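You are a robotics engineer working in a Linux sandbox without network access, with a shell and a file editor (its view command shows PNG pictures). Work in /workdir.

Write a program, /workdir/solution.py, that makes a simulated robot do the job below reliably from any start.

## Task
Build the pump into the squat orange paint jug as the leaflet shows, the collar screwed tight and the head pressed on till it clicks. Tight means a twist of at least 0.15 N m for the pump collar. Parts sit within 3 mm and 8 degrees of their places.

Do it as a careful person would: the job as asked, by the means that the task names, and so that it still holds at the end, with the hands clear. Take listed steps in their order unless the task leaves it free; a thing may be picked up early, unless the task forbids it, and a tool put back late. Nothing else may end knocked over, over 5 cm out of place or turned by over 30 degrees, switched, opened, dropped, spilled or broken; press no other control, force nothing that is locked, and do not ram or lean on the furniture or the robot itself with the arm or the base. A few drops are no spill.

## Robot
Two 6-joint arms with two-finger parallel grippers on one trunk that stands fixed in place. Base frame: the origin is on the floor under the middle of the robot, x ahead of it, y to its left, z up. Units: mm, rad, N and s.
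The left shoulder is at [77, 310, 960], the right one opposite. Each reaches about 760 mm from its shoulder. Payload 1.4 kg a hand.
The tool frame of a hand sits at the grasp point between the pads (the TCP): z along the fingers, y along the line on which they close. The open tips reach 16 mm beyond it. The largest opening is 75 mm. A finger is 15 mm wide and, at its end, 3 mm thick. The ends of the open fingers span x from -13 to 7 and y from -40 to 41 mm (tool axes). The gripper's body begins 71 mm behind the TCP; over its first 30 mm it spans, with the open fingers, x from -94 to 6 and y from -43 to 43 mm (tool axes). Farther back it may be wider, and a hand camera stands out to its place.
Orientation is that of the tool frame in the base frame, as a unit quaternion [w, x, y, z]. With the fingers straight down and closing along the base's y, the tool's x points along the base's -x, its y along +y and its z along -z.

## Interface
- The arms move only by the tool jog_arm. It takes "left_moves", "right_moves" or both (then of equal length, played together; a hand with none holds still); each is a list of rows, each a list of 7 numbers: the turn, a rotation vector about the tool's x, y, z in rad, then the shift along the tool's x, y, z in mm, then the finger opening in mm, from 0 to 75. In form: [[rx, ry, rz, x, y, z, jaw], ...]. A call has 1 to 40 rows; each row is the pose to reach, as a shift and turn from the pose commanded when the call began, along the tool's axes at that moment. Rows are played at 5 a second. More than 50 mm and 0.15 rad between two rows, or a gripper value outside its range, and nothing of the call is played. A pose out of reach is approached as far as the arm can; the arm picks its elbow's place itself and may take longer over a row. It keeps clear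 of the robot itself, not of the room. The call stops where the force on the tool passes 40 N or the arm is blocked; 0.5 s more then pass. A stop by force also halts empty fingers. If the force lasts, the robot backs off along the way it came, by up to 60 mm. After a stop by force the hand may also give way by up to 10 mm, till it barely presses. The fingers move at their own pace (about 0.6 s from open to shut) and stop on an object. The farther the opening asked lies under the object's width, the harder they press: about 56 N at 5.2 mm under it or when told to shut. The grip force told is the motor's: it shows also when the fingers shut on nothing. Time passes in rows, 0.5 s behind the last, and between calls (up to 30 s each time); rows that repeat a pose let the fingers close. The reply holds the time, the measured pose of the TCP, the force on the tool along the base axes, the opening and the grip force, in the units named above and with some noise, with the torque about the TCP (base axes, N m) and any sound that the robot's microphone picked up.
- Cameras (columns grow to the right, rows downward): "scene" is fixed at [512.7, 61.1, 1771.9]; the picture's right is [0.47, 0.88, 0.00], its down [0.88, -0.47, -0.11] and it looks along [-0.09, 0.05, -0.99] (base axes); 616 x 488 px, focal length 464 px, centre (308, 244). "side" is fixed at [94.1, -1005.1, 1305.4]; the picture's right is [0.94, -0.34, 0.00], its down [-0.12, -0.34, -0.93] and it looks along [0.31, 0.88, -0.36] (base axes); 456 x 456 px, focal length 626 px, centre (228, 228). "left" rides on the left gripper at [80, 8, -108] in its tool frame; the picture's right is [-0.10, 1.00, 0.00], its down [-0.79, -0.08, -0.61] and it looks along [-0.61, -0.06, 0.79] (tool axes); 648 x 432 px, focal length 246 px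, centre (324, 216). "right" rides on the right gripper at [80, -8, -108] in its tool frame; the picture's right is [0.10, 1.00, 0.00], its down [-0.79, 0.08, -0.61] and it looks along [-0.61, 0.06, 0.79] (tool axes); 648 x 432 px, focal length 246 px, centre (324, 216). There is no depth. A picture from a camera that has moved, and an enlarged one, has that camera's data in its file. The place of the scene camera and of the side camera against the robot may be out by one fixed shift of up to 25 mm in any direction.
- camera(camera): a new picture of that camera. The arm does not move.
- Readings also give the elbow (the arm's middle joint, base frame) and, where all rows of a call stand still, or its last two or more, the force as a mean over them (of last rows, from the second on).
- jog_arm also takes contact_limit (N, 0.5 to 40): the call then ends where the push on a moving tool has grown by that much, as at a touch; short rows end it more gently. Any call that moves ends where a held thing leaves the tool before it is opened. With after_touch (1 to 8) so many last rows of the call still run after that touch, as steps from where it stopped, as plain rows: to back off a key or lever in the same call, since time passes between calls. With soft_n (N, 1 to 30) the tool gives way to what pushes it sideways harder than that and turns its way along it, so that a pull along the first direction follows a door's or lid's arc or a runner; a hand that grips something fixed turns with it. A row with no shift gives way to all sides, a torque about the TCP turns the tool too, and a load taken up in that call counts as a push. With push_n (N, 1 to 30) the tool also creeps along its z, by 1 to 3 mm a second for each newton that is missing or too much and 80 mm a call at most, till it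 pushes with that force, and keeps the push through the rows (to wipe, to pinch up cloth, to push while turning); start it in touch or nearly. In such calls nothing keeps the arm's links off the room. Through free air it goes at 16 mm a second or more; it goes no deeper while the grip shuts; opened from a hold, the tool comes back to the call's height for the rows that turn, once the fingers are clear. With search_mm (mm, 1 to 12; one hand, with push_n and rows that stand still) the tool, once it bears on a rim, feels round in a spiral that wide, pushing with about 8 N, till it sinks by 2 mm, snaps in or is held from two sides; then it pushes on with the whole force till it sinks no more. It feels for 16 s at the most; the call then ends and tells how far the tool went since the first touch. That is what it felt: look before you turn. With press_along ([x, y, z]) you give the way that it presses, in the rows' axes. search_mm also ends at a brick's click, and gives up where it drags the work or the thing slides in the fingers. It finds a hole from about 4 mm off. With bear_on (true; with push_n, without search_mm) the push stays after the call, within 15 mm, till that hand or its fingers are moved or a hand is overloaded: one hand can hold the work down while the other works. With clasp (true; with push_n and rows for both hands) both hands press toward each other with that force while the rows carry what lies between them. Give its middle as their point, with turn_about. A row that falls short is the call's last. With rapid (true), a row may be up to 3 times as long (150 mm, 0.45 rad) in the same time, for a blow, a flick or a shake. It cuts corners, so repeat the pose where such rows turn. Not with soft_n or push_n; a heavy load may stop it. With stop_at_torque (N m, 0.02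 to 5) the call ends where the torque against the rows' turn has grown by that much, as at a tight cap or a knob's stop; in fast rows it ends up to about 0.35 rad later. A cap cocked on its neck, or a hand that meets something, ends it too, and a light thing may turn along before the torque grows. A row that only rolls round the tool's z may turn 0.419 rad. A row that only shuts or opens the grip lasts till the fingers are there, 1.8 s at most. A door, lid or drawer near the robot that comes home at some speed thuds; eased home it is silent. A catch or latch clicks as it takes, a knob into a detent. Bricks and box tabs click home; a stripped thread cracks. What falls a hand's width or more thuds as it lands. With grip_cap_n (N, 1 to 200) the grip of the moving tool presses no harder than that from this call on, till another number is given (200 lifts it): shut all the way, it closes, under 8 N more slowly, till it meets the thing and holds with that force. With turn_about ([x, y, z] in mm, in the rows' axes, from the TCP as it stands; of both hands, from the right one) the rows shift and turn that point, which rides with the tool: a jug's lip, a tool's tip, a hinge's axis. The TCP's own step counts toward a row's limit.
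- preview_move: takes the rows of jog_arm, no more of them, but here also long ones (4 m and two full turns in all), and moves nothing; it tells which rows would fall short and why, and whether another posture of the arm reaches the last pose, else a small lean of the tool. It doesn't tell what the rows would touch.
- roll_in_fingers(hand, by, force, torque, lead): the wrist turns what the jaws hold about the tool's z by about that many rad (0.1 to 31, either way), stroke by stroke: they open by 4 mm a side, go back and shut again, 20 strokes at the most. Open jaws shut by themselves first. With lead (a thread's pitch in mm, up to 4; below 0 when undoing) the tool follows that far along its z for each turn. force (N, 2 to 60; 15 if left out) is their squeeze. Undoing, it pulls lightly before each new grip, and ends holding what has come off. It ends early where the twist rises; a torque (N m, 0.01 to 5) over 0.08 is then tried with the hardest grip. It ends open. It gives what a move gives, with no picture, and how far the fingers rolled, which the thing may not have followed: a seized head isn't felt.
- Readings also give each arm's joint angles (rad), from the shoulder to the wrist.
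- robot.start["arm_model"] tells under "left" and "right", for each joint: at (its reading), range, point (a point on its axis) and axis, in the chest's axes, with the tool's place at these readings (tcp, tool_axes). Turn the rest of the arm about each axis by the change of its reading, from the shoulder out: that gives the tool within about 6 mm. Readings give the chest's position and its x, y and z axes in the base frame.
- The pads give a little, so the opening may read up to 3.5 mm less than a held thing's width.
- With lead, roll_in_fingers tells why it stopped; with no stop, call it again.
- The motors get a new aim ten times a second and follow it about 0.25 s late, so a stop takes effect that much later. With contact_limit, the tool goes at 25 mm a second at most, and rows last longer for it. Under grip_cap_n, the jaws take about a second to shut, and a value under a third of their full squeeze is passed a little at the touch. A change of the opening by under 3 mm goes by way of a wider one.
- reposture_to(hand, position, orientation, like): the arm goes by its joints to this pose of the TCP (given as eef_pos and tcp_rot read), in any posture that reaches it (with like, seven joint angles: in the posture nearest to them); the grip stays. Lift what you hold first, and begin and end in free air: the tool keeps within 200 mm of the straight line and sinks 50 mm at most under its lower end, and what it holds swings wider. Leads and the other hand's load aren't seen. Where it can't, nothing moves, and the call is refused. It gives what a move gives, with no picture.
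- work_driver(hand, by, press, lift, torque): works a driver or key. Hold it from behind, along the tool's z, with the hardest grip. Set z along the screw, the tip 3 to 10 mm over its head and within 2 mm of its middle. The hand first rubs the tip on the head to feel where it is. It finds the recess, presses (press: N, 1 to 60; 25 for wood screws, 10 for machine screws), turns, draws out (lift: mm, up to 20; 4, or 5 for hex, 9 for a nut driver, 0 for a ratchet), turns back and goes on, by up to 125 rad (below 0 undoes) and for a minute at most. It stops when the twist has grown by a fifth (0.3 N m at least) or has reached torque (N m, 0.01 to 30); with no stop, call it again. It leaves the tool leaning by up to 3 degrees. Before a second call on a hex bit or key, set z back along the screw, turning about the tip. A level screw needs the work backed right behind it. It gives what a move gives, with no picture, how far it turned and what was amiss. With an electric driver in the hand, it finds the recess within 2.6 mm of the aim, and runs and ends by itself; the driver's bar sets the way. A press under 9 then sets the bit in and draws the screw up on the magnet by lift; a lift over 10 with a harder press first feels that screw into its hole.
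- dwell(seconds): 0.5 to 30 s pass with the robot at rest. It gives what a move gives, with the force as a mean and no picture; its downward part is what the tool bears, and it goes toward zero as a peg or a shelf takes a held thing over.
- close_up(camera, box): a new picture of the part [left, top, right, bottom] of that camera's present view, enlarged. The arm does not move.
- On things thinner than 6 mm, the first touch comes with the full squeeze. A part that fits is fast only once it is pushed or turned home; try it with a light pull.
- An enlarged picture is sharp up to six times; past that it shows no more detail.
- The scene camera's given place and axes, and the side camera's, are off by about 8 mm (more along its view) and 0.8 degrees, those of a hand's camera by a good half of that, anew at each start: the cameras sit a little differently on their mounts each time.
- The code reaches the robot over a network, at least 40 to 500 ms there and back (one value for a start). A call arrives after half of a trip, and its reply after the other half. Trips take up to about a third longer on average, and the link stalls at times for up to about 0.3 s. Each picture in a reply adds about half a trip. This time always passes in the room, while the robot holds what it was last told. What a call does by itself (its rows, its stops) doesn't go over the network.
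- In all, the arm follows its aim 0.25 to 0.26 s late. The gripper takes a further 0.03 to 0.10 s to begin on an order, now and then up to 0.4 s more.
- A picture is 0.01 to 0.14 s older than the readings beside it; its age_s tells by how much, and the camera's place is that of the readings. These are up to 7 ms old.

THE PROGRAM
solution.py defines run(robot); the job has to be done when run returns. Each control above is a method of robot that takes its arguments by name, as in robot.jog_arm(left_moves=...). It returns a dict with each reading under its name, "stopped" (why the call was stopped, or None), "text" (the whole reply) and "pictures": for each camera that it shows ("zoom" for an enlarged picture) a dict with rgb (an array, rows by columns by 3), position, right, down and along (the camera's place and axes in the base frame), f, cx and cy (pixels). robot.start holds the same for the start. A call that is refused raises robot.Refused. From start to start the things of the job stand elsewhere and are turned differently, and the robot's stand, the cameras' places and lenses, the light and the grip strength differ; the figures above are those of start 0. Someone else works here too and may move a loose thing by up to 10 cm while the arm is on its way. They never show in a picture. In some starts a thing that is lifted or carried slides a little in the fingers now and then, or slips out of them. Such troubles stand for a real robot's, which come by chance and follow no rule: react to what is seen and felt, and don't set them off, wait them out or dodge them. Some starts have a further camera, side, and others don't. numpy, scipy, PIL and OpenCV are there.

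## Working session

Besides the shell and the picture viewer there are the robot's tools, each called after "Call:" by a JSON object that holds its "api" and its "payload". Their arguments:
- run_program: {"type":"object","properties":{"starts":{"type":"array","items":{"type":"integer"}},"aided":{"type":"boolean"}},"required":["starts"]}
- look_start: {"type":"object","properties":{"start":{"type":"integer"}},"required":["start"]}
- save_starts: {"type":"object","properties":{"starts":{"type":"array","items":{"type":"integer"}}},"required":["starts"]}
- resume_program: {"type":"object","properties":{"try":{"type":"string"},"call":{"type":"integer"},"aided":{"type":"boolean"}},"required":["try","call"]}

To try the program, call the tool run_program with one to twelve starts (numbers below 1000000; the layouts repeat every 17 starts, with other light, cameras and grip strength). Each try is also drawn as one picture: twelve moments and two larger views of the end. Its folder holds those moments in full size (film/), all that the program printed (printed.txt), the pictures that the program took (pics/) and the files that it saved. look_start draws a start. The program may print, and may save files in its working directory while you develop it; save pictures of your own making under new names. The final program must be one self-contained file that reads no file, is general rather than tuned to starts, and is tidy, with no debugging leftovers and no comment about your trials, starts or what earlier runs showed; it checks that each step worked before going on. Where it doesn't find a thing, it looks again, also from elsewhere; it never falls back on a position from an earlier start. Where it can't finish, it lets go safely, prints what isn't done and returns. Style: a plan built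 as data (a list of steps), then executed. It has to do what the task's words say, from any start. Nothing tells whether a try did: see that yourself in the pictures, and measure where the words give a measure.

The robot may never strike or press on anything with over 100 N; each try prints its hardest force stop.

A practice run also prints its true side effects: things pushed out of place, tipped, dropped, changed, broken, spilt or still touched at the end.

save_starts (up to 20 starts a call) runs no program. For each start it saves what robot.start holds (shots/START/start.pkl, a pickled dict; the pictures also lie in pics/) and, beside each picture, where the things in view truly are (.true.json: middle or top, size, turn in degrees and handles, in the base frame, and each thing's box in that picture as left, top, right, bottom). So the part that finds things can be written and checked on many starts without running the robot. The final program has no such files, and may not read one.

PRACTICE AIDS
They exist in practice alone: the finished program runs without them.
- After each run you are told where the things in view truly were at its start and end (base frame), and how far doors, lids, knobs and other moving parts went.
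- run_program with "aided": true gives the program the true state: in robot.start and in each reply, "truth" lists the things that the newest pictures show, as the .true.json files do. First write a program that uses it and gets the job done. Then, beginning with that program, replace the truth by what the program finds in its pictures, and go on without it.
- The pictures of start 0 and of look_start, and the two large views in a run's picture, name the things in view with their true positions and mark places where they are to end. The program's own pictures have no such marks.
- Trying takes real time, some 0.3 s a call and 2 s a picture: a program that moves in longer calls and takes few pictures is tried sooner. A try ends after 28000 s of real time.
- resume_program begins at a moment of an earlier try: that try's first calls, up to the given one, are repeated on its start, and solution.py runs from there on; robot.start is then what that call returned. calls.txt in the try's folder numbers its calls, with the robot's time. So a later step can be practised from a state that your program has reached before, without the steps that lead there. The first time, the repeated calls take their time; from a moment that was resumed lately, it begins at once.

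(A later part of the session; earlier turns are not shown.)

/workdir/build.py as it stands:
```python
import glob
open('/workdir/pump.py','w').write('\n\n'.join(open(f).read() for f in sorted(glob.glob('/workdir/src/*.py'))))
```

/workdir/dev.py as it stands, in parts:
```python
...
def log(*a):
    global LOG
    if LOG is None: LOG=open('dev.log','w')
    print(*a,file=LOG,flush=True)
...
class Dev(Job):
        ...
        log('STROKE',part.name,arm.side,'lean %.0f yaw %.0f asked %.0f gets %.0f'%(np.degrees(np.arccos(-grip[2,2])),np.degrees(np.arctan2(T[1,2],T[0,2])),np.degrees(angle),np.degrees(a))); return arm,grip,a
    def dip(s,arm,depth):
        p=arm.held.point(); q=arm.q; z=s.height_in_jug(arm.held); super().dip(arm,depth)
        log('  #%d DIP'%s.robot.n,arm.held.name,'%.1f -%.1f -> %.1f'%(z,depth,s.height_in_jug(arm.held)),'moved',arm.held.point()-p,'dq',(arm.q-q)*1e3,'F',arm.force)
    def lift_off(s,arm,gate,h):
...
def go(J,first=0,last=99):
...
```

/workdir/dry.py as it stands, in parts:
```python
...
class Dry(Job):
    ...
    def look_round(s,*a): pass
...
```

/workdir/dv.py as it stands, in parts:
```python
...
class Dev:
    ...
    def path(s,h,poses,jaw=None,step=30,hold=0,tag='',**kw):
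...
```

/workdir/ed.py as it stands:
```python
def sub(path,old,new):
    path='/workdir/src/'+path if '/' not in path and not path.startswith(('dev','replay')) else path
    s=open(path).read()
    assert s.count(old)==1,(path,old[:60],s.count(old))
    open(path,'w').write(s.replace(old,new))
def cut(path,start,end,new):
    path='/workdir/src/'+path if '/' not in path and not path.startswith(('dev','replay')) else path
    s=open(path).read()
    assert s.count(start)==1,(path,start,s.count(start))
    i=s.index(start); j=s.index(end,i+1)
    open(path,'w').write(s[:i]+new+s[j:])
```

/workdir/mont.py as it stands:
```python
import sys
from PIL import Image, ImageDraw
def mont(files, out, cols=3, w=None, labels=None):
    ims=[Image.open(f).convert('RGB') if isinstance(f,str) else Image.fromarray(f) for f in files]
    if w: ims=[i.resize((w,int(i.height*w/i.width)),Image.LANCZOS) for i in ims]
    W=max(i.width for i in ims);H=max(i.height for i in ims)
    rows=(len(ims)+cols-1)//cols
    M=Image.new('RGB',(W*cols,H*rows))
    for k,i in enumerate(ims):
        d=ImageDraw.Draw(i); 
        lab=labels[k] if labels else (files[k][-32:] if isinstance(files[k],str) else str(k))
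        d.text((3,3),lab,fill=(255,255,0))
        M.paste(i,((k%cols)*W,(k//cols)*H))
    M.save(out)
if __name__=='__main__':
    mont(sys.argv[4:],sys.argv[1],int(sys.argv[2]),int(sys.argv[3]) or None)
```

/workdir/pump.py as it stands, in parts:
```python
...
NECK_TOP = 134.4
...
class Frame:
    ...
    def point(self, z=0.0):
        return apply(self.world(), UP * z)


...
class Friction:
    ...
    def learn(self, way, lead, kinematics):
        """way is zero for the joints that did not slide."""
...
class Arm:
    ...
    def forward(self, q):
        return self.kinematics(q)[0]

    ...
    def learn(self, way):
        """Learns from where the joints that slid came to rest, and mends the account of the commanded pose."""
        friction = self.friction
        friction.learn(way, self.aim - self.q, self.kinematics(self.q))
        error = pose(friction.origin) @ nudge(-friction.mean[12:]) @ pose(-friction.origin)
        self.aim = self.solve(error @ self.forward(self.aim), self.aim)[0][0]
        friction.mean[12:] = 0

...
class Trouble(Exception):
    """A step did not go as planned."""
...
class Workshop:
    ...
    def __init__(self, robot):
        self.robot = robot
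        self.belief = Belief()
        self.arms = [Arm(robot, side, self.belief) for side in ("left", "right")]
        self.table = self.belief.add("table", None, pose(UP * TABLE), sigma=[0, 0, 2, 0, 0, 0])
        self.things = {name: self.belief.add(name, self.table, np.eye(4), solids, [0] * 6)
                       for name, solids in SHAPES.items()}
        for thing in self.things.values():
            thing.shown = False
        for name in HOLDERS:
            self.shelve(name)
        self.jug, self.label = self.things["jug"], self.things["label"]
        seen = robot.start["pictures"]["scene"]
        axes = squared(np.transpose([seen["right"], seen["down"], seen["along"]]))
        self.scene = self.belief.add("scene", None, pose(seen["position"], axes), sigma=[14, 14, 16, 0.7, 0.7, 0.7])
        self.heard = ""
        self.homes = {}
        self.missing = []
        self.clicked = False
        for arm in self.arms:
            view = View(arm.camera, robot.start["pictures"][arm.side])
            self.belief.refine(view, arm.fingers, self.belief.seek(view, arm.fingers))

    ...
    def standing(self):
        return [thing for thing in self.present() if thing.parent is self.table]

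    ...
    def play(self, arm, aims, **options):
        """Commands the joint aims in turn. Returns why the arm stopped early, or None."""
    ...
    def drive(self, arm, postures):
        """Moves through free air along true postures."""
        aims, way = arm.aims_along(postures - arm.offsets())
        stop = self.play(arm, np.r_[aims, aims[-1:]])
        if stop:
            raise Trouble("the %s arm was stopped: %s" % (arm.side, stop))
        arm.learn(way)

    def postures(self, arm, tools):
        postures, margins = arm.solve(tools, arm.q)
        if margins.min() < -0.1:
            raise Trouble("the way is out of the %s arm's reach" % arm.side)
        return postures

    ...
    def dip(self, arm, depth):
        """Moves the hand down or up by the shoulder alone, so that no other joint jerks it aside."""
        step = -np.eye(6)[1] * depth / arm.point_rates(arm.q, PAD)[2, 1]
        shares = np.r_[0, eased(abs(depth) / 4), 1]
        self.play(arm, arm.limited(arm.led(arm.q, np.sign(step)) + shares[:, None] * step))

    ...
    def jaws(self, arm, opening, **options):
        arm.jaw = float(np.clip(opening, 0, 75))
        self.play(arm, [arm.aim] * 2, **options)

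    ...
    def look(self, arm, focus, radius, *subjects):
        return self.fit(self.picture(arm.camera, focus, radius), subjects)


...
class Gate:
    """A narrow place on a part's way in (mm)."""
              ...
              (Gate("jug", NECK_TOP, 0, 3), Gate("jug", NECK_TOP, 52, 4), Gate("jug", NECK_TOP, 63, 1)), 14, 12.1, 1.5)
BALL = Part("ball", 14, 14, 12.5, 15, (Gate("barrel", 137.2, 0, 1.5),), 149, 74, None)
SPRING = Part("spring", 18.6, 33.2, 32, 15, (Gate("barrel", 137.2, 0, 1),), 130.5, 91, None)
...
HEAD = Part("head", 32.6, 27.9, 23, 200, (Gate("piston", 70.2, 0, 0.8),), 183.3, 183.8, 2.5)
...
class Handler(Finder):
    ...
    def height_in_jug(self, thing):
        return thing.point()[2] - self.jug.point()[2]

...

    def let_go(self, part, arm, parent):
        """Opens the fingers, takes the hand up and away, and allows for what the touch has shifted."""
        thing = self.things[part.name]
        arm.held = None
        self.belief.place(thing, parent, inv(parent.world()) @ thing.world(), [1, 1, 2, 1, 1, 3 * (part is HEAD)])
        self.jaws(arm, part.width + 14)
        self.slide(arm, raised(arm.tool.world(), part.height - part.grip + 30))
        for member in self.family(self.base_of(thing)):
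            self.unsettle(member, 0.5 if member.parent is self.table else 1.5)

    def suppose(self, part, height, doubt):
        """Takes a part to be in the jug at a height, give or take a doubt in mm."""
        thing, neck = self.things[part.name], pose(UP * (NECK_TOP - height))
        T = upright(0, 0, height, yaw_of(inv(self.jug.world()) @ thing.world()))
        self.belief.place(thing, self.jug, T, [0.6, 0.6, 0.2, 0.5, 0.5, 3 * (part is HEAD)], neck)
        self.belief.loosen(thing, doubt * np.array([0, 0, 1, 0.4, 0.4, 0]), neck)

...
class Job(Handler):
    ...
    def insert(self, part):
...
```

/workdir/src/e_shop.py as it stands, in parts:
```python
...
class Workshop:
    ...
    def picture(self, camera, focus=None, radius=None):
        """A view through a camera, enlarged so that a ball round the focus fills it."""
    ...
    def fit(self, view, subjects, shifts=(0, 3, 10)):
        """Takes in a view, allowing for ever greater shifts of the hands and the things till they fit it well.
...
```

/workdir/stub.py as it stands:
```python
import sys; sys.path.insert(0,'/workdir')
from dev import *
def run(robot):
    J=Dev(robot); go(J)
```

```bash
cd /workdir; n=$(grep -n "#181 drive" runs/040_start4026/dev.log | cut -d: -f1); sed -n "$((n-7)),$((n+10))p" runs/040_start4026/dev.log | cut -c1-200; echo; n=$(grep -n "TROUBLE" runs/040_start4030/dev.log | cut -d: -f1); sed -n "$((n-42)),$((n+40))p" runs/040_start4030/dev.log | grep -v "^p[0-9]\|drive\|settle" | cut -c1-200; echo; n=$(grep -n "TROUBLE" runs/040_start4032/dev.log | cut -d: -f1); sed -n "$((n-8)),$((n+6))p" runs/040_start4032/dev.log | cut -c1-200; grep DONE runs/040_start4032/dev.log
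```

```text
SAVED 5 at call 177
DONE 5 call 177 t 343.5 real 659
===== 6 screw the collar down
STROKE collar right lean 50 yaw 85 asked -115 gets -115
  #178 drive l 25 asked [-202.6  344.9  -33.9] err [-0.6 -0.7 -1. ] F [1.  0.1 0.6] w 75.0 q3 2.1
  #179 drive r 17 asked [ 0.6 -6.1 11.5] err [-0.2 -0.8  1.1] F [-4.6 -1.  -1. ] w 75.1 q3 0.8
p077 #180 right f245 0.6s dtool [-1.   0.5 -2.4] jug:8/0.98 piston:47/0.97 collar:159/0.99 board:111/0.96 rightF:72/0.97 rightF:74/0.99
  #181 drive r 8 asked [  2.2   1.  -28.6] err [ 2.  0. 12.] F [-0.2 -0.6  0.9] w 62.2 q3 0.9
  #182 drive r 5 asked [ -2.   -0.  -11.9] err [-0.3  0.8 -1.9] F [-0.3 -0.2 -0.3] w 62.2 q3 0.9
  #182 settle r True calls 2 from [-2.2 -1.  28.5] left [-0.3  0.8 -1.8] tol 2.0 2.5
p078 #183 right f606 0.7s dtool [ 1.8 -0.9  0.9] jug:78/0.99 piston:65/0.97 collar:398/0.96 board:120/0.96 rightF:68/0.97 rightF:88/0.98
  #184 drive r 8 asked [ -1.3  -0.2 -27.9] err [-0.3  0.7 -0.3] F [ 0.3 -1.3  0.9] w 62.2 q3 1.0
  #184 settle r True calls 1 from [ 1.3  0.2 28. ] left [-0.3  0.7 -0.3] tol 1.5 2.5
p079 #185 right f602 0.7s dtool [ 0.8 -0.6  0.3] jug:94/0.96 piston:63/0.98 collar:373/0.98 board:101/0.98 rightF:127/0.97 rightF:140/0.98
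  #187 settle r True calls 2 from [ 0.4 -0.   4.7] left [0.6 0.6 0.9] tol 1.0 1.0
  #188 jaws r 0 -> 45.7 F [-4.4 -0.9  0.3] grip 39.5
  #189 bear r 38 push 6 asked [-4.4 10.1  0. ] err [-2.4 -3.8 -2.6] F [-0.9 -2.9  6.3] T10 [-1.8  3.7 -0.4] w 45.7
  #190 bear r 3 push 3 asked [0. 0. 0.] err [ 1.3 -0.4  1. ] F [0.2 0.  0.1] T10 [-1.1  2.   0.2] w 45.7

STATE collar world [614.4 -33.8 861.9] in jug [  0.   -0.  122.4] tilt 0.2 yaw 20 truth None None None None jug None None
SAVED 6 at call 254
DONE 6 call 254 t 527.0 real 1047
===== 7 tighten the collar
STROKE collar right lean 50 yaw 55 asked -57 gets -57
LABEL -96.4 sd 0.32 None
  #268 jaws r 0 -> 47.0 F [-0.2 -0.2 -0.4] grip 35.3
  #269 bear r 19 push 18 asked [-1.1  0.9  0. ] err [-1.  0. -2.] F [1.2 0.1 6.3] T10 [ 0.4 -2.   0.6] w 47.0
PULL Tz 0.06 slip 0
LABEL -96.2 sd 0.31 None
  #271 bear r 19 push 18 asked [0.4 0.8 2.1] err [-0.5 -1.2 -2. ] F [-1.  -0.9  3.7] T10 [-1.  -2.5  0.3] w 47.0
PULL Tz 0.03 slip 0
LABEL -96.2 sd 0.31 None
  #273 bear r 19 push 18 asked [-0.1  2.2  2.1] err [-1.6  0.3 -2.3] F [-2.3 -1.2  9.4] T10 [ 1.  -1.1  0.3] w 47.0
PULL Tz 0.03 slip 0
LABEL -96.2 sd 0.31 None
  #275 bear r 19 push 18 asked [1.1 0.8 2.4] err [-0.8 -0.7 -2.6] F [-2.6 -1.2  9.1] T10 [ 0.1 -0.3  0.3] w 47.0
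PULL Tz 0.03 slip 0
LABEL -96.2 sd 0.31 None
  #277 bear r 19 push 18 asked [0.7 1.9 2.7] err [-0.8 -0.  -2.4] F [-3.1 -2.   7.2] T10 [-1.   0.   2.2] w 46.9
PULL Tz 0.22 slip 0
LABEL -96.3 sd 0.31 None
  #279 bear r 3 push 3 asked [0. 0. 0.] err [ 1.5 -0.7  2. ] F [-1.1 -1.9  0.4] T10 [-0.8 -0.5 -0.4] w 46.9
  #280 jaws r 75 -> 74.9 F [-2.1 -1.9 -0.7] grip 0.2
TROUBLE call 282 pic 108 Trouble('the collar is not tight')
STROKE collar right lean 50 yaw 55 asked -57 gets -57
LABEL -96.3 sd 0.31 None
  #291 jaws r 0 -> 46.6 F [-0.1 -0.4  0.8] grip 34.4
  #292 bear r 19 push 18 asked [-1.2  1.   0. ] err [-1.8  1.2 -2.1] F [-0.4 -0.7  6. ] T10 [ 0.3 -2.9  2. ] w 46.1
PULL Tz 0.20 slip 0
LABEL -102.9 sd 0.32 None
  #294 bear r 3 push 3 asked [0. 0. 0.] err [1.4 0.2 2.1] F [2.  0.1 0. ] T10 [-0.7 -1.8 -0.6] w 46.1
  #295 jaws r 75 -> 75.0 F [0.5 0.7 0.4] grip 0.2
STATE collar world [614.5 -32.6 861.4] in jug [ -0.3  -0.1 121.8] tilt 0.4 yaw 20 truth None None None None jug None None
SAVED 7 at call 297
DONE 7 call 297 t 622.8 real 1272
===== 8 put the dose ring on the stem
GRIP ring right lean 50 yaw 10
  #307 jaws r 0 -> 21.9 F [0.8 0.1 0.5] grip 17.0

  #24 settle l True calls 7 from [ 0.  -0.3  5.6] left [0.3 0.1 0.8] tol 1.0 1.0
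  #25 jaws l 0 -> 25.4 F [ 0.   0.1 -0.2] grip 25.6
  #26 drive l 20 asked [ -0.   0. 100.] err [-2.   1.2 -3.5] F [ 0.  -0.5 -2.4] w 25.4 q3 2.4
p011 #27 left f765 0.5s dtool [-0.  0. -0.] held [-0.2  0.1  0.2 -0.2 -0.7  0.5] barrel:390/0.97 leftF:95/0.98 leftF:81/0.98
  #28 drive l 16 asked [ 133.7 -218.8   47.4] err [-0.7  0.2  0.1] F [-2.9  1.5 -0.5] w 25.4 q3 1.4
p012 #29 left f245 0.3s dtool [ 0.  -0.1 -0. ] held [ 0.2  0.   0.  -0.   0.6  0.1] barrel:203/0.96 leftF:59/0.99 leftF:59/1.00
  #30 drive r 24 asked [246.1 286.4 -70.5] err [0.3 2.7 0.5] F [ 0.7 -0.8 -0.4] w 75.1 q3 1.1
p013 #31 right f245 0.5s dtool [-3.3 34.7 -9.2] held [-0.  -0.   0.1 -0.   0.1  0. ] jug:148/0.94 barrel:76/0.90 ball:11/0.94 spring:32/0.89 piston:38/0.96 head:22/0.97 board:157/0.97 rightF:68/0.98 r
TROUBLE call 31 pic 14 Trouble('the jug has been moved')
  #32 drive r 25 asked [-242.3 -313.2   68.6] err [0.3 1.  2. ] F [ 0.8 -0.1  0.7] w 75.1 q3 2.1
  #33 drive l 4 asked [ 6.8 14.1 -0.3] err [ 1.3  0.  -0.6] F [ 2.3 -2.4  0.1] w 25.4 q3 1.4
p014 #34 left f245 0.1s dtool [ 0.  0. -0.] held [ 0.  -0.  -0.   0.  -0.1 -0. ] barrel:203/0.96 leftF:59/0.99 leftF:59/0.99
  #35 drive r 24 asked [241.5 302.7 -40. ] err [-0.4 -2.6 -1.5] F [-2.6 -0.9 -0.4] w 75.1 q3 1.4
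p015 #36 right f245 0.5s dtool [-1.7 -0.2  0.2] held [-0.  -0.  -0.  -0.  -0.1  0. ] jug:148/0.93 barrel:123/0.94 ball:10/0.97 spring:32/0.95 piston:40/0.98 board:202/0.98 rightF:68/0.99 rightF:70/0.9
p016 #37 right f684 0.2s dtool [-0.3 -0.5  0.1] held [ 0. -0.  0. -0.  0.  0.] jug:233/0.96 barrel:209/0.96 rightF:112/0.96 rightF:165/0.95
DONE 0 call 10 t 10.6 real 34
DONE 1 call 73 t 145.8 real 276
DONE 2 call 97 t 209.3 real 393
DONE 3 call 128 t 283.3 real 507
DONE 4 call 177 t 384.2 real 688
DONE 5 call 243 t 515.2 real 950
DONE 6 call 324 t 720.2 real 1273
DONE 7 call 352 t 800.3 real 1447
DONE 8 call 387 t 884.7 real 1569
DONE 9 call 432 t 988.7 real 1776
DONE 10 call 449 t 1027.1 real 1842
DONE 11 call 451 t 1040.9 real 1852
```

```bash
cd /workdir; python3 - <<'E'
from ed import *
sub('g_job.py','(Gate("barrel", 137.2, 0, 1.5),), 149, 74, None)','(Gate("barrel", 137.2, 0, 1.5),), 150.5, 74, None)')
sub('g_job.py','''    def let_go(self, part, arm, parent):''','''    def open_fingers(self, part, arm):
        """Opens the fingers round a part. Where a rim hems their tips in, they are eased and raised till they are free."""
        for _ in range(3):
            self.jaws(arm, part.width + 14)
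            if arm.width > arm.jaw - 4:
                return
            self.jaws(arm, part.width - 1)
            self.dip(arm, -6)
        raise Trouble("the fingers cannot open round the %s" % part.name)

    def let_go(self, part, arm, parent):''')
sub('g_job.py','"""Opens the fingers round a part. Where a rim hems their tips in, they are eased and raised till they are free."""','"""Opens the fingers round a part. Where a rim hems their tips in, they are eased and raised out of it."""')
sub('g_job.py','''[1, 1, 2, 1, 1, 3 * (part is HEAD)])
        self.jaws(arm, part.width + 14)
''','''[1, 1, 2, 1, 1, 3 * (part is HEAD)])
        self.open_fingers(part, arm)
''')
sub('g_job.py','''            thing.shown = False
            return
        self.suppose(part, part.seat, 1 + part.slack / 2)''','''            thing.shown = False
            self.look(viewers[0], self.jug.point(NECK_TOP), 40, self.things["barrel"])
            return
        self.suppose(part, part.seat, 1 + part.slack / 2)''')
sub('e_shop.py','''        stop = self.play(arm, np.r_[aims, aims[-1:]])
        if stop:
            raise Trouble("the %s arm was stopped: %s" % (arm.side, stop))
        arm.learn(way)
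''','''        stop = self.play(arm, np.r_[aims, aims[-1:]])
        if stop or np.linalg.norm(arm.tool.point() - arm.forward(postures[-1])[:3, 3]) > 25:
            self.missing = self.standing()
            raise Trouble("the %s arm was stopped: %s" % (arm.side, stop or "it has met something"))
        arm.learn(way)
''')
sub('e_shop.py','"""Moves through free air along true postures."""','"""Moves through free air along true postures. If the hand does not get there, any thing may have been pushed."""')
sub('dev.py','''    def dip(s,arm,depth):
''','''    def dip(s,arm,depth):
        if not arm.held: log('FREE DIP',depth); return super().dip(arm,depth)
''')
E
python3 build.py; python3 -c "
print([ (i+1,len(l)) for i,l in enumerate(open('pump.py').read().splitlines()) if len(l)>120])"; sed -n 40,90p dry.py
cat > solution.py <<'E'
import sys; sys.path.insert(0,'/workdir')
from dev import *
class Deep(Dev):
    def lower(s,part,arm,spin):
        if part is BALL:
            for _ in range(3):
                d=s.height_in_jug(arm.held)-144
                if d>1.2: s.dip(arm,d)
        super().lower(part,arm,spin)
def run(robot):
    J=Deep(robot); go(J,0,3)
E
```

```text
[(1080, 121)]
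class Dry(Job):
    def __init__(s,seed):
        n,s.L,s.moved=layout(seed); super().__init__(Dummy(n)); s.R=np.random.default_rng(seed); s.notes=[]; s.zc=127.; s.pulls=0; s.step=''
        for a in s.arms: a.tool.T=np.eye(4)
        s.yaw=s.L['jug'][2]
    def find(s,things):
        for t in things: s.belief.place(t,s.table,upright(*s.L[t.name][:2],0,s.L[t.name][2]*(t.name in('board','block'))),[0]*6)
    def play(s,arm,aims,**o):
        aims=np.array(aims); a=s.apart(arm,aims).min()
        if a<-8: s.notes.append('%s apart %.0f'%(s.step,a))
        arm.aim=arm.q=arm.angles=aims[-1]; arm.read.T=arm.forward(arm.q); arm.width=arm.jaw or s.w
        s.heard='snap'
    def grasp(s,part,arm):
        s.w=part.width-1; super().grasp(part,arm)
    def pick(s,part):
        arm=super().pick(part); th=arm.held
        tip=s.R.normal(0,.03) if s.R.random()<.9 else s.R.normal(0,.15)
        th.T=pose(PAD,rot([0,tip,0]))@pose(-PAD)@th.T; return arm
    def look(s,arm,focus,r,*sub):
        c=s.things['collar']
        if c.parent is s.jug: c.T=upright(0,0,s.zc,yaw_of(c.T))
        return collections.defaultdict(lambda:(100,1.0))
    def look_round(s,*a): pass
    def confirm(s,*a): return False
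    def settle(s,arm,goal,*a,**k): s.slide(arm,goal); return True
    def unsettle(s,*a): pass
    def turn(s,arm,thing,angle,push):
        super().turn(arm,thing,angle,push)
        if thing.name=='collar': s.zc=max(s.zc+angle*4/2/np.pi*.9,121.9)
    def find_label(s,arm):
        o=s.other(arm)
        if o.jaw==0:
            s.pulls+=1; o.torque=np.array([0,0,.25])
            if s.pulls>2: s.yaw-=s.R.uniform(.12,.3)
        s.label.T=upright(0,0,0,s.yaw-yaw_of(s.jug.world())); s.label.parent=s.jug; s.label.shown=False; return s.yaw
    def route(s,arm,goal,thrift):
        if thrift: s.notes.append('%s thrift %.1f'%(s.step,thrift))
        return super().route(arm,goal,thrift)
    def recover(s,e): s.notes.append('%s TROUBLE %s'%(s.step,e)); super().recover(e)
def one(seed):
    t=time.time(); J=Dry(seed); res='ok'
    for k,(title,step,*a) in enumerate(PLAN):
        J.step='s%d'%k; e=J.attempt(step,*a)
        if e: res='FAIL s%d %s'%(k,e); break
    print(seed,J.moved,J.L[J.moved][:2] if J.moved else '',res,'%.0fs'%(time.time()-t),list(dict.fromkeys(J.notes))[:6],flush=True); return J
if __name__=='__main__':
    for seed in range(int(sys.argv[1]),int(sys.argv[2])): one(seed)
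```

Call:
{"api": "run_program", "payload": {"starts": [4027,4026,4033,4032]}}

```text
start 4027: the program crashed; ended at 16 s after 10 calls; force stops 0; side effects: none; picture: runs/041_start4027/film.png
truly, at the start (base frame, mm): squat paint jug middle [549.0, -79.0, 807.0], turned -124.0 degrees; pump barrel middle [576.0, 180.0, 820.0], turned -84.0 degrees; valve ball middle [529.0, 99.0, 761.0], turned -174.0 degrees; pump spring middle [584.0, 105.0, 769.0], turned -174.0 degrees; pump piston middle [522.0, 174.0, 787.0], turned -174.0 degrees; dose ring middle [434.0, -278.0, 746.0], turned 178.0 degrees; pump collar middle [429.0, -157.0, 756.0], turned -100.0 degrees; pump head middle [512.0, -261.0, 776.0], turned 15.0 degrees; peg block middle [510.0, -254.0, 758.0], turned -75.0 degrees; drying board middle [555.0, 142.0, 787.0], turned -84.0 degrees
truly, at the end (base frame, mm): squat paint jug middle [549.0, -79.0, 807.0], turned -124.0 degrees; pump barrel middle [576.0, 180.0, 820.0], turned -84.0 degrees; valve ball middle [529.0, 99.0, 761.0], turned -174.0 degrees; pump spring middle [584.0, 105.0, 769.0], turned -174.0 degrees; pump piston middle [522.0, 174.0, 787.0], turned -174.0 degrees; dose ring middle [434.0, -278.0, 746.0], turned 178.0 degrees; pump collar middle [429.0, -157.0, 756.0], turned -100.0 degrees; pump head middle [512.0, -261.0, 776.0], turned 15.0 degrees; peg block middle [510.0, -254.0, 758.0], turned -75.0 degrees; drying board middle [555.0, 142.0, 787.0], turned -84.0 degrees
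Traceback (most recent call last):
  File "solution.py", line 11, in run
    J=Deep(robot); go(J,0,3)
                   ~~^^^^^^^
  File "/workdir/dev.py", line 124, in go
    J.save(str(k)); log('DONE',k,'call',J.robot.n,'t',J.robot.t,'real %.0f'%(time.time()-t0))
    ~~~~~~^^^^^^^^
  File "/workdir/dev.py", line 102, in save
    r=s.robot; s.robot=None; pickle.dump((s,r.n,r.start),open('state_%s.pkl'%tag,'wb')); s.robot=r; log('SAVED',tag,'at call',r.n)
                             ~~~~~~~~~~~^^^^^^^^^^^^^^^^^^^^^^^^^^^^^^^^^^^^^^^^^^^^^^^
_pickle.PicklingError: Can't pickle <class '<run_path>.Deep'>: import of module '<run_path>' failed

start 4026: the program crashed; ended at 14 s after 10 calls; force stops 0; side effects: none; picture: runs/041_start4026/film.png
truly, at the start (base frame, mm): squat paint jug middle [542.0, -64.0, 807.0], turned -104.0 degrees; pump barrel middle [516.0, 200.0, 820.0], turned -91.0 degrees; valve ball middle [460.0, 125.0, 761.0], turned 179.0 degrees; pump spring middle [515.0, 125.0, 769.0], turned 179.0 degrees; pump piston middle [461.0, 200.0, 787.0], turned 179.0 degrees; dose ring middle [505.0, -167.0, 746.0], turned 159.0 degrees; pump collar middle [410.0, -207.0, 756.0], turned -62.0 degrees; pump head middle [524.0, -274.0, 776.0], turned -38.0 degrees; peg block middle [528.0, -269.0, 758.0], turned -128.0 degrees
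truly, at the end (base frame, mm): squat paint jug middle [542.0, -64.0, 807.0], turned -104.0 degrees; pump barrel middle [516.0, 200.0, 820.0], turned -91.0 degrees; valve ball middle [460.0, 125.0, 761.0], turned 179.0 degrees; pump spring middle [515.0, 125.0, 769.0], turned 179.0 degrees; pump piston middle [461.0, 200.0, 787.0], turned 179.0 degrees; dose ring middle [505.0, -167.0, 746.0], turned 159.0 degrees; pump collar middle [410.0, -207.0, 756.0], turned -62.0 degrees; pump head middle [524.0, -274.0, 776.0], turned -38.0 degrees; peg block middle [528.0, -269.0, 758.0], turned -128.0 degrees; drying board middle [491.0, 165.0, 787.0], turned -91.0 degrees
Traceback (most recent call last):
  File "solution.py", line 11, in run
    J=Deep(robot); go(J,0,3)
                   ~~^^^^^^^
  File "/workdir/dev.py", line 124, in go
    J.save(str(k)); log('DONE',k,'call',J.robot.n,'t',J.robot.t,'real %.0f'%(time.time()-t0))
    ~~~~~~^^^^^^^^
  File "/workdir/dev.py", line 102, in save
    r=s.robot; s.robot=None; pickle.dump((s,r.n,r.start),open('state_%s.pkl'%tag,'wb')); s.robot=r; log('SAVED',tag,'at call',r.n)
                             ~~~~~~~~~~~^^^^^^^^^^^^^^^^^^^^^^^^^^^^^^^^^^^^^^^^^^^^^^^
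_pickle.PicklingError: Can't pickle <class '<run_path>.Deep'>: import of module '<run_path>' failed

start 4033: the program crashed; ended at 19 s after 10 calls; force stops 0; side effects: none; picture: runs/041_start4033/film.png
truly, at the start (base frame, mm): squat paint jug middle [595.0, -62.0, 807.0], turned -150.0 degrees; pump barrel middle [581.0, 141.0, 820.0], turned -127.0 degrees; valve ball middle [492.0, 114.0, 761.0], turned 143.0 degrees; pump spring middle [536.0, 81.0, 769.0], turned 143.0 degrees; pump piston middle [538.0, 174.0, 787.0], turned 143.0 degrees; dose ring middle [301.0, -88.0, 746.0], turned 142.0 degrees; pump collar middle [372.0, -30.0, 756.0], turned -159.0 degrees; pump head middle [405.0, -137.0, 776.0], turned -28.0 degrees; peg block middle [408.0, -131.0, 758.0], turned -118.0 degrees; drying board middle [540.0, 128.0, 787.0], turned -127.0 degrees
truly, at the end (base frame, mm): squat paint jug middle [595.0, -62.0, 807.0], turned -150.0 degrees; pump barrel middle [581.0, 141.0, 820.0], turned -127.0 degrees; valve ball middle [492.0, 114.0, 761.0], turned 143.0 degrees; pump spring middle [536.0, 81.0, 769.0], turned 143.0 degrees; pump piston middle [538.0, 174.0, 787.0], turned 143.0 degrees; dose ring middle [301.0, -88.0, 746.0], turned 142.0 degrees; pump collar middle [372.0, -30.0, 756.0], turned -159.0 degrees; pump head middle [405.0, -137.0, 776.0], turned -28.0 degrees; peg block middle [408.0, -131.0, 758.0], turned -118.0 degrees; drying board middle [540.0, 128.0, 787.0], turned -127.0 degrees
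Traceback (most recent call last):
  File "solution.py", line 11, in run
    J=Deep(robot); go(J,0,3)
                   ~~^^^^^^^
  File "/workdir/dev.py", line 124, in go
    J.save(str(k)); log('DONE',k,'call',J.robot.n,'t',J.robot.t,'real %.0f'%(time.time()-t0))
    ~~~~~~^^^^^^^^
  File "/workdir/dev.py", line 102, in save
    r=s.robot; s.robot=None; pickle.dump((s,r.n,r.start),open('state_%s.pkl'%tag,'wb')); s.robot=r; log('SAVED',tag,'at call',r.n)
                             ~~~~~~~~~~~^^^^^^^^^^^^^^^^^^^^^^^^^^^^^^^^^^^^^^^^^^^^^^^
_pickle.PicklingError: Can't pickle <class '<run_path>.Deep'>: import of module '<run_path>' failed

start 4032: the program crashed; ended at 18 s after 10 calls; force stops 0; side effects: none; picture: runs/041_start4032/film.png
truly, at the start (base frame, mm): squat paint jug middle [601.0, -25.0, 807.0], turned -86.0 degrees; pump barrel middle [474.0, 198.0, 820.0], turned -105.0 degrees; valve ball middle [401.0, 140.0, 761.0], turned 165.0 degrees; pump spring middle [454.0, 126.0, 769.0], turned 165.0 degrees; pump piston middle [420.0, 212.0, 787.0], turned 165.0 degrees; dose ring middle [480.0, -302.0, 746.0], turned -172.0 degrees; pump collar middle [488.0, -181.0, 756.0], turned -82.0 degrees; pump head middle [609.0, -184.0, 776.0], turned 18.0 degrees; drying board middle [441.0, 171.0, 787.0], turned -105.0 degrees
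truly, at the end (base frame, mm): squat paint jug middle [601.0, -25.0, 807.0], turned -86.0 degrees; pump barrel middle [474.0, 198.0, 820.0], turned -105.0 degrees; valve ball middle [401.0, 140.0, 761.0], turned 165.0 degrees; pump spring middle [454.0, 126.0, 769.0], turned 165.0 degrees; pump piston middle [420.0, 212.0, 787.0], turned 165.0 degrees; dose ring middle [480.0, -302.0, 746.0], turned -172.0 degrees; pump collar middle [488.0, -181.0, 756.0], turned -82.0 degrees; pump head middle [609.0, -184.0, 776.0], turned 18.0 degrees; drying board middle [441.0, 171.0, 787.0], turned -105.0 degrees
Traceback (most recent call last):
  File "solution.py", line 11, in run
    J=Deep(robot); go(J,0,3)
                   ~~^^^^^^^
  File "/workdir/dev.py", line 124, in go
    J.save(str(k)); log('DONE',k,'call',J.robot.n,'t',J.robot.t,'real %.0f'%(time.time()-t0))
    ~~~~~~^^^^^^^^
  File "/workdir/dev.py", line 102, in save
    r=s.robot; s.robot=None; pickle.dump((s,r.n,r.start),open('state_%s.pkl'%tag,'wb')); s.robot=r; log('SAVED',tag,'at call',r.n)
                             ~~~~~~~~~~~^^^^^^^^^^^^^^^^^^^^^^^^^^^^^^^^^^^^^^^^^^^^^^^
_pickle.PicklingError: Can't pickle <class '<run_path>.Deep'>: import of module '<run_path>' failed
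```

```bash
cd /workdir; python3 - <<'E'
from ed import *
sub('e_shop.py','"""Moves through free air along true postures. If the hand does not get there, any thing may have been pushed."""','"""Moves through free air along true postures. If the hand falls short, anything may have been pushed."""')
s=open('dry.py').read()
s=s.replace("    def look_round(s,*a): pass\n","    def look_round(s,*a): pass\n    def picture(s,*a): return None\n    def fit(s,*a): return s.look(None,None,None)\n")
open('dry.py','w').write(s)
E
python3 build.py; cat >> dev2.py <<'E'
class Deep(Dev):
    def lower(s,part,arm,spin):
        if part is BALL:
            for _ in range(3):
                d=s.height_in_jug(arm.held)-144
                if d>1.2: s.dip(arm,d)
        super().lower(part,arm,spin)
E
cat > solution.py <<'E'
import sys; sys.path.insert(0,'/workdir')
from dev2 import *
def run(robot):
    J=Deep(robot); go(J,0,3)
E
timeout 300 python3 dry.py 0 3 2>&1 | tail -5
```

```text
0 jug+turn [ 556.2 -111.2] ok 23s []
1 ring [ 439.2 -231.1] ok 27s []
2   ok 30s []
```

Call:
{"api": "run_program", "payload": {"starts": [4027,4026,4033,4032]}}

```text
start 4027: the program ran to its end; ended at 236 s after 112 calls; force stops 0; side effects: none; picture: runs/042_start4027/film.png
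truly, at the start (base frame, mm): squat paint jug middle [549.0, -79.0, 807.0], turned -124.0 degrees; pump barrel middle [576.0, 180.0, 820.0], turned -84.0 degrees; valve ball middle [529.0, 99.0, 761.0], turned -174.0 degrees; pump spring middle [584.0, 105.0, 769.0], turned -174.0 degrees; pump piston middle [522.0, 174.0, 787.0], turned -174.0 degrees; dose ring middle [434.0, -278.0, 746.0], turned 178.0 degrees; pump collar middle [429.0, -157.0, 756.0], turned -100.0 degrees; pump head middle [512.0, -261.0, 776.0], turned 15.0 degrees; peg block middle [510.0, -254.0, 758.0], turned -75.0 degrees; drying board middle [555.0, 142.0, 787.0], turned -84.0 degrees
truly, at the end (base frame, mm): squat paint jug middle [549.0, -79.0, 807.0], turned -124.0 degrees; pump barrel middle [550.0, -80.0, 820.0], turned -111.0 degrees; valve ball middle [550.0, -80.0, 821.0], turned 167.0 degrees; pump spring middle [551.0, -79.0, 848.0], turned -179.0 degrees; pump piston middle [520.0, 174.0, 787.0], turned -173.0 degrees; dose ring middle [434.0, -278.0, 746.0], turned 178.0 degrees; pump collar middle [429.0, -157.0, 756.0], turned -100.0 degrees; pump head middle [512.0, -261.0, 776.0], turned 15.0 degrees; drying board middle [554.0, 143.0, 787.0], turned -83.0 degrees; pump leaflet middle [756.0, 15.0, 873.0], turned -95.0 degrees; peg block middle [510.0, -254.0, 758.0], turned -75.0 degrees
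finished: calls 112 t 235.1 real 311

start 4026: the program ran to its end; ended at 217 s after 108 calls; force stops 0; side effects: none; picture: runs/042_start4026/film.png
truly, at the start (base frame, mm): squat paint jug middle [542.0, -64.0, 807.0], turned -104.0 degrees; pump barrel middle [516.0, 200.0, 820.0], turned -91.0 degrees; valve ball middle [460.0, 125.0, 761.0], turned 179.0 degrees; pump spring middle [515.0, 125.0, 769.0], turned 179.0 degrees; pump piston middle [461.0, 200.0, 787.0], turned 179.0 degrees; dose ring middle [505.0, -167.0, 746.0], turned 159.0 degrees; pump collar middle [410.0, -207.0, 756.0], turned -62.0 degrees; pump head middle [524.0, -274.0, 776.0], turned -38.0 degrees; peg block middle [528.0, -269.0, 758.0], turned -128.0 degrees
truly, at the end (base frame, mm): squat paint jug middle [542.0, -64.0, 807.0], turned -104.0 degrees; pump barrel middle [543.0, -64.0, 820.0], turned -126.0 degrees; pump spring middle [543.0, -65.0, 848.0], turned 148.0 degrees; pump piston middle [460.0, 200.0, 787.0], turned -180.0 degrees; dose ring middle [505.0, -167.0, 746.0], turned 159.0 degrees; pump collar middle [410.0, -207.0, 756.0], turned -62.0 degrees; pump head middle [524.0, -274.0, 776.0], turned -38.0 degrees; pump leaflet middle [745.0, -72.0, 873.0], turned -92.0 degrees; peg block middle [528.0, -269.0, 758.0], turned -128.0 degrees; drying board middle [490.0, 165.0, 787.0], turned -90.0 degrees
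finished: calls 108 t 216.4 real 293

start 4033: the program ran to its end; ended at 276 s after 131 calls; force stops 0; side effects: none; picture: runs/042_start4033/film.png
truly, at the start (base frame, mm): squat paint jug middle [595.0, -62.0, 807.0], turned -150.0 degrees; pump barrel middle [581.0, 141.0, 820.0], turned -127.0 degrees; valve ball middle [492.0, 114.0, 761.0], turned 143.0 degrees; pump spring middle [536.0, 81.0, 769.0], turned 143.0 degrees; pump piston middle [538.0, 174.0, 787.0], turned 143.0 degrees; dose ring middle [301.0, -88.0, 746.0], turned 142.0 degrees; pump collar middle [372.0, -30.0, 756.0], turned -159.0 degrees; pump head middle [405.0, -137.0, 776.0], turned -28.0 degrees; peg block middle [408.0, -131.0, 758.0], turned -118.0 degrees; drying board middle [540.0, 128.0, 787.0], turned -127.0 degrees
truly, at the end (base frame, mm): squat paint jug middle [595.0, -62.0, 807.0], turned -150.0 degrees; pump barrel middle [594.0, -62.0, 820.0], turned -141.0 degrees; valve ball middle [594.0, -62.0, 821.0], turned 132.0 degrees; pump spring middle [593.0, -61.0, 848.0], turned 117.0 degrees; pump piston middle [535.0, 175.0, 787.0], turned 143.0 degrees; dose ring middle [301.0, -88.0, 746.0], turned 142.0 degrees; pump collar middle [372.0, -30.0, 756.0], turned -159.0 degrees; pump head middle [405.0, -137.0, 776.0], turned -28.0 degrees; drying board middle [538.0, 129.0, 787.0], turned -127.0 degrees; pump leaflet middle [738.0, -172.0, 873.0], turned -135.0 degrees; peg block middle [408.0, -131.0, 758.0], turned -118.0 degrees
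finished: calls 131 t 274.9 real 368

start 4032: the program ran to its end; ended at 268 s after 120 calls; force stops 0; side effects: none; picture: runs/042_start4032/film.png
truly, at the start (base frame, mm): squat paint jug middle [601.0, -25.0, 807.0], turned -86.0 degrees; pump barrel middle [474.0, 198.0, 820.0], turned -105.0 degrees; valve ball middle [401.0, 140.0, 761.0], turned 165.0 degrees; pump spring middle [454.0, 126.0, 769.0], turned 165.0 degrees; pump piston middle [420.0, 212.0, 787.0], turned 165.0 degrees; dose ring middle [480.0, -302.0, 746.0], turned -172.0 degrees; pump collar middle [488.0, -181.0, 756.0], turned -82.0 degrees; pump head middle [609.0, -184.0, 776.0], turned 18.0 degrees; drying board middle [441.0, 171.0, 787.0], turned -105.0 degrees
truly, at the end (base frame, mm): squat paint jug middle [601.0, -25.0, 807.0], turned -86.0 degrees; pump barrel middle [602.0, -24.0, 820.0], turned -141.0 degrees; valve ball middle [602.0, -24.0, 821.0], turned 138.0 degrees; pump spring middle [602.0, -24.0, 848.0], turned 148.0 degrees; pump piston middle [419.0, 212.0, 787.0], turned 166.0 degrees; dose ring middle [480.0, -302.0, 746.0], turned -172.0 degrees; pump collar middle [488.0, -181.0, 756.0], turned -82.0 degrees; pump head middle [609.0, -184.0, 776.0], turned 18.0 degrees; pump leaflet middle [782.0, -8.0, 873.0], turned -92.0 degrees; peg block middle [607.0, -178.0, 758.0], turned -72.0 degrees; drying board middle [439.0, 171.0, 787.0], turned -104.0 degrees
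finished: calls 120 t 266.4 real 352
```

```bash
cd /workdir; for s in 4027 4026 4033 4032; do echo $s; awk '/===== 2/,/===== 3/' runs/042_start$s/dev.log | grep -v "settle\|drive" | tail -12 | cut -c1-170 | grep -v "STATE\|SAVED\|DONE\|====="; done; f=$(awk '/===== 2/,/===== 3/' runs/042_start4026/dev.log | grep -o "^p[0-9]*" | tail -4 | sed 's#^#runs/042_start4026/#; s#$#.jpg#'); python3 mont.py v/m.png 4 450 $f
```

```text
4027
  #74 DIP ball 154.3 -3.8 -> 149.9 moved [-0.3  0.8 -4.3] dq [ 1.1  9.2 -0.2 -2.6 -1.8 -1.8] F [-2.5 -0.1  0.2]
  #75 DIP ball 149.9 -5.9 -> 142.0 moved [-1.  -0.2 -7.9] dq [ 0.2 14.7  1.7 -2.9 -0.1  1.9] F [-2.9 -1.   0.2]
  #76 jaws r 28 -> 15.4 F [-2.7 -1.6 -0.5] grip 0.0
  #77 jaws r 13 -> 12.3 F [-2.5 -0.5 -0.2] grip 0.1
FREE DIP -6
  #79 jaws r 28 -> 27.7 F [0.5 0.6 0.3] grip 0.0
p032 #81 left f1372 0.7s dtool [-0.3 -0.3  0.3] jug:185/0.95 barrel:396/0.97 ball:32/0.71 head:87/0.94 block:39/0.93 leftF:34/0.95
p033 #82 left f1384 0.8s dtool [-0.3 -0.3  0.3] jug:215/0.95 barrel:425/0.97 head:105/0.94 block:49/0.88
4026
  #69 DIP ball 152.9 -2.4 -> 152.2 moved [ 0.3  0.2 -0.7] dq [ 0.1  2.2 -0.6 -1.6  0.1  0.1] F [0.  0.1 0.7]
  #70 DIP ball 152.2 -8.2 -> 143.7 moved [-1.1 -0.3 -8.5] dq [-0.6 16.5 -1.3  1.3 -3.8 -2.2] F [-0.1  0.   0.1]
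  #71 jaws r 28 -> 16.1 F [-1.8 -0.5  1.6] grip 0.2
  #72 jaws r 13 -> 12.9 F [-1.2  0.6  1.3] grip 0.0
FREE DIP -6
  #74 jaws r 28 -> 28.0 F [ 0.   0.9 -0.8] grip 0.1
p032 #76 left f1378 0.8s dtool [-0.2 -0.2 -0.1] jug:151/0.90 barrel:412/0.97 ball:33/0.68 head:203/0.93 block:29/0.90
p033 #77 left f1396 0.8s dtool [-0.2 -0.6  0. ] jug:194/0.92 barrel:444/0.97 head:208/0.93 block:54/0.93
4033
  #78 DIP ball 152.0 -1.5 -> 149.7 moved [-0.8  0.1 -2.3] dq [-0.3  2.5  2.6 -1.  -3.5 -0.3] F [-2.4 -0.8  0.3]
  #79 DIP ball 149.7 -5.7 -> 144.0 moved [-0.6  0.4 -5.7] dq [ 1.3 10.7  0.3 -2.5  0.5 -0.5] F [-1.8 -0.7  0.4]
  #80 jaws r 28 -> 16.5 F [-2.8 -1.6 -0.4] grip 0.0
  #81 jaws r 13 -> 13.4 F [-2.1 -0.9  0.6] grip 0.1
FREE DIP -6
  #83 jaws r 28 -> 27.5 F [3.1 1.2 0.1] grip 0.1
p038 #85 left f1473 0.7s dtool [ 0.1 -0.  -0.4] jug:173/0.94 barrel:336/0.97 ball:30/0.72 leftF:60/0.95
p039 #86 left f1473 0.7s dtool [ 0.1 -0.  -0.4] jug:206/0.95 barrel:359/0.97 leftF:48/0.95
4032
  #82 jaws l 13 -> 12.8 F [-2.   2.1 -0.2] grip 0.0
FREE DIP -6
  #84 jaws l 28 -> 16.5 F [ 1.3 -0.1 -0.9] grip 0.1
  #85 jaws l 13 -> 13.4 F [-1.1 -0.7 -2. ] grip 0.0
FREE DIP -6
  #87 jaws l 28 -> 27.6 F [ 1.  -0.6 -1. ] grip 0.1
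p036 #89 right f1343 0.6s dtool [-0.3 -0.1  0.2] jug:166/0.96 barrel:379/0.97 ball:31/0.57 rightF:84/0.95
p037 #90 right f1343 0.6s dtool [-0.5 -0.1  0.4] jug:220/0.96 barrel:406/0.98 rightF:43/0.94
```

View /workdir/v/m.png

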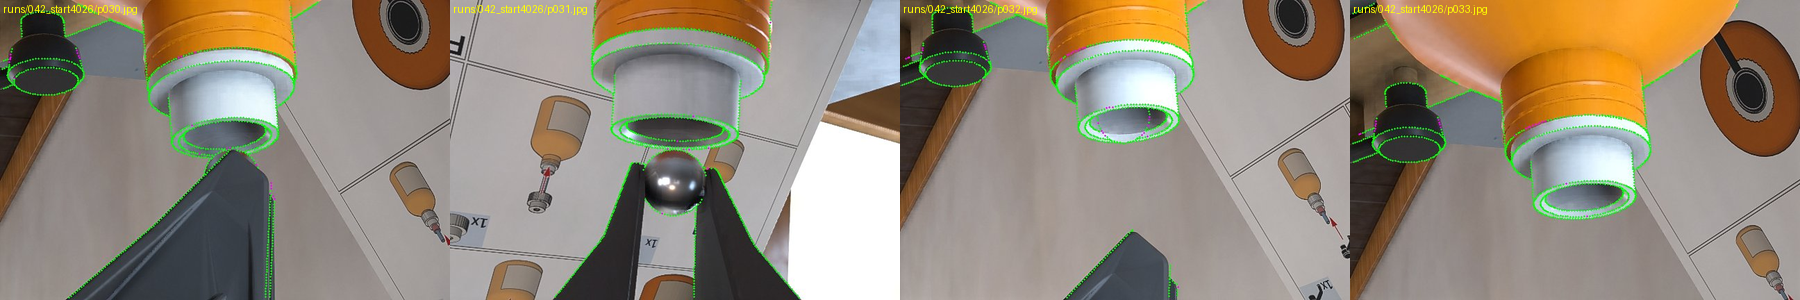

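```bash
cd /workdir; python3 - <<'E'
import glob,re,numpy as np
for step,name in ((2,'ball'),(3,'spring')):
    v=[]
    for f in sorted(glob.glob('runs/03[4789]*/dev.log')+glob.glob('runs/040*/dev.log')):
        if '038_start3' in f: continue
        t=open(f).read().split('===== %d'%step)[1].split('=====')[0]
        l=[x for x in t.splitlines() if x.startswith('p')][-1]
        m=re.search(name+r':(\d+)/([\d.]+)',l)
        v.append(float(m.group(2)) if m else -1)
    print(name,np.sort(v)[-14:],len(v))
E
```

```text
ball [0.47 0.48 0.49 0.5  0.5  0.51 0.52 0.52 0.54 0.56 0.57 0.59 0.6  0.62] 48
spring [0.38 0.4  0.4  0.41 0.41 0.41 0.42 0.42 0.44 0.45 0.45 0.46 0.46 0.49] 48
```

```bash
cd /workdir; cp stub.py solution.py; cp pump.py pump_043.py
cat > ends.py <<'E'
E
```

```text
(no output)
```

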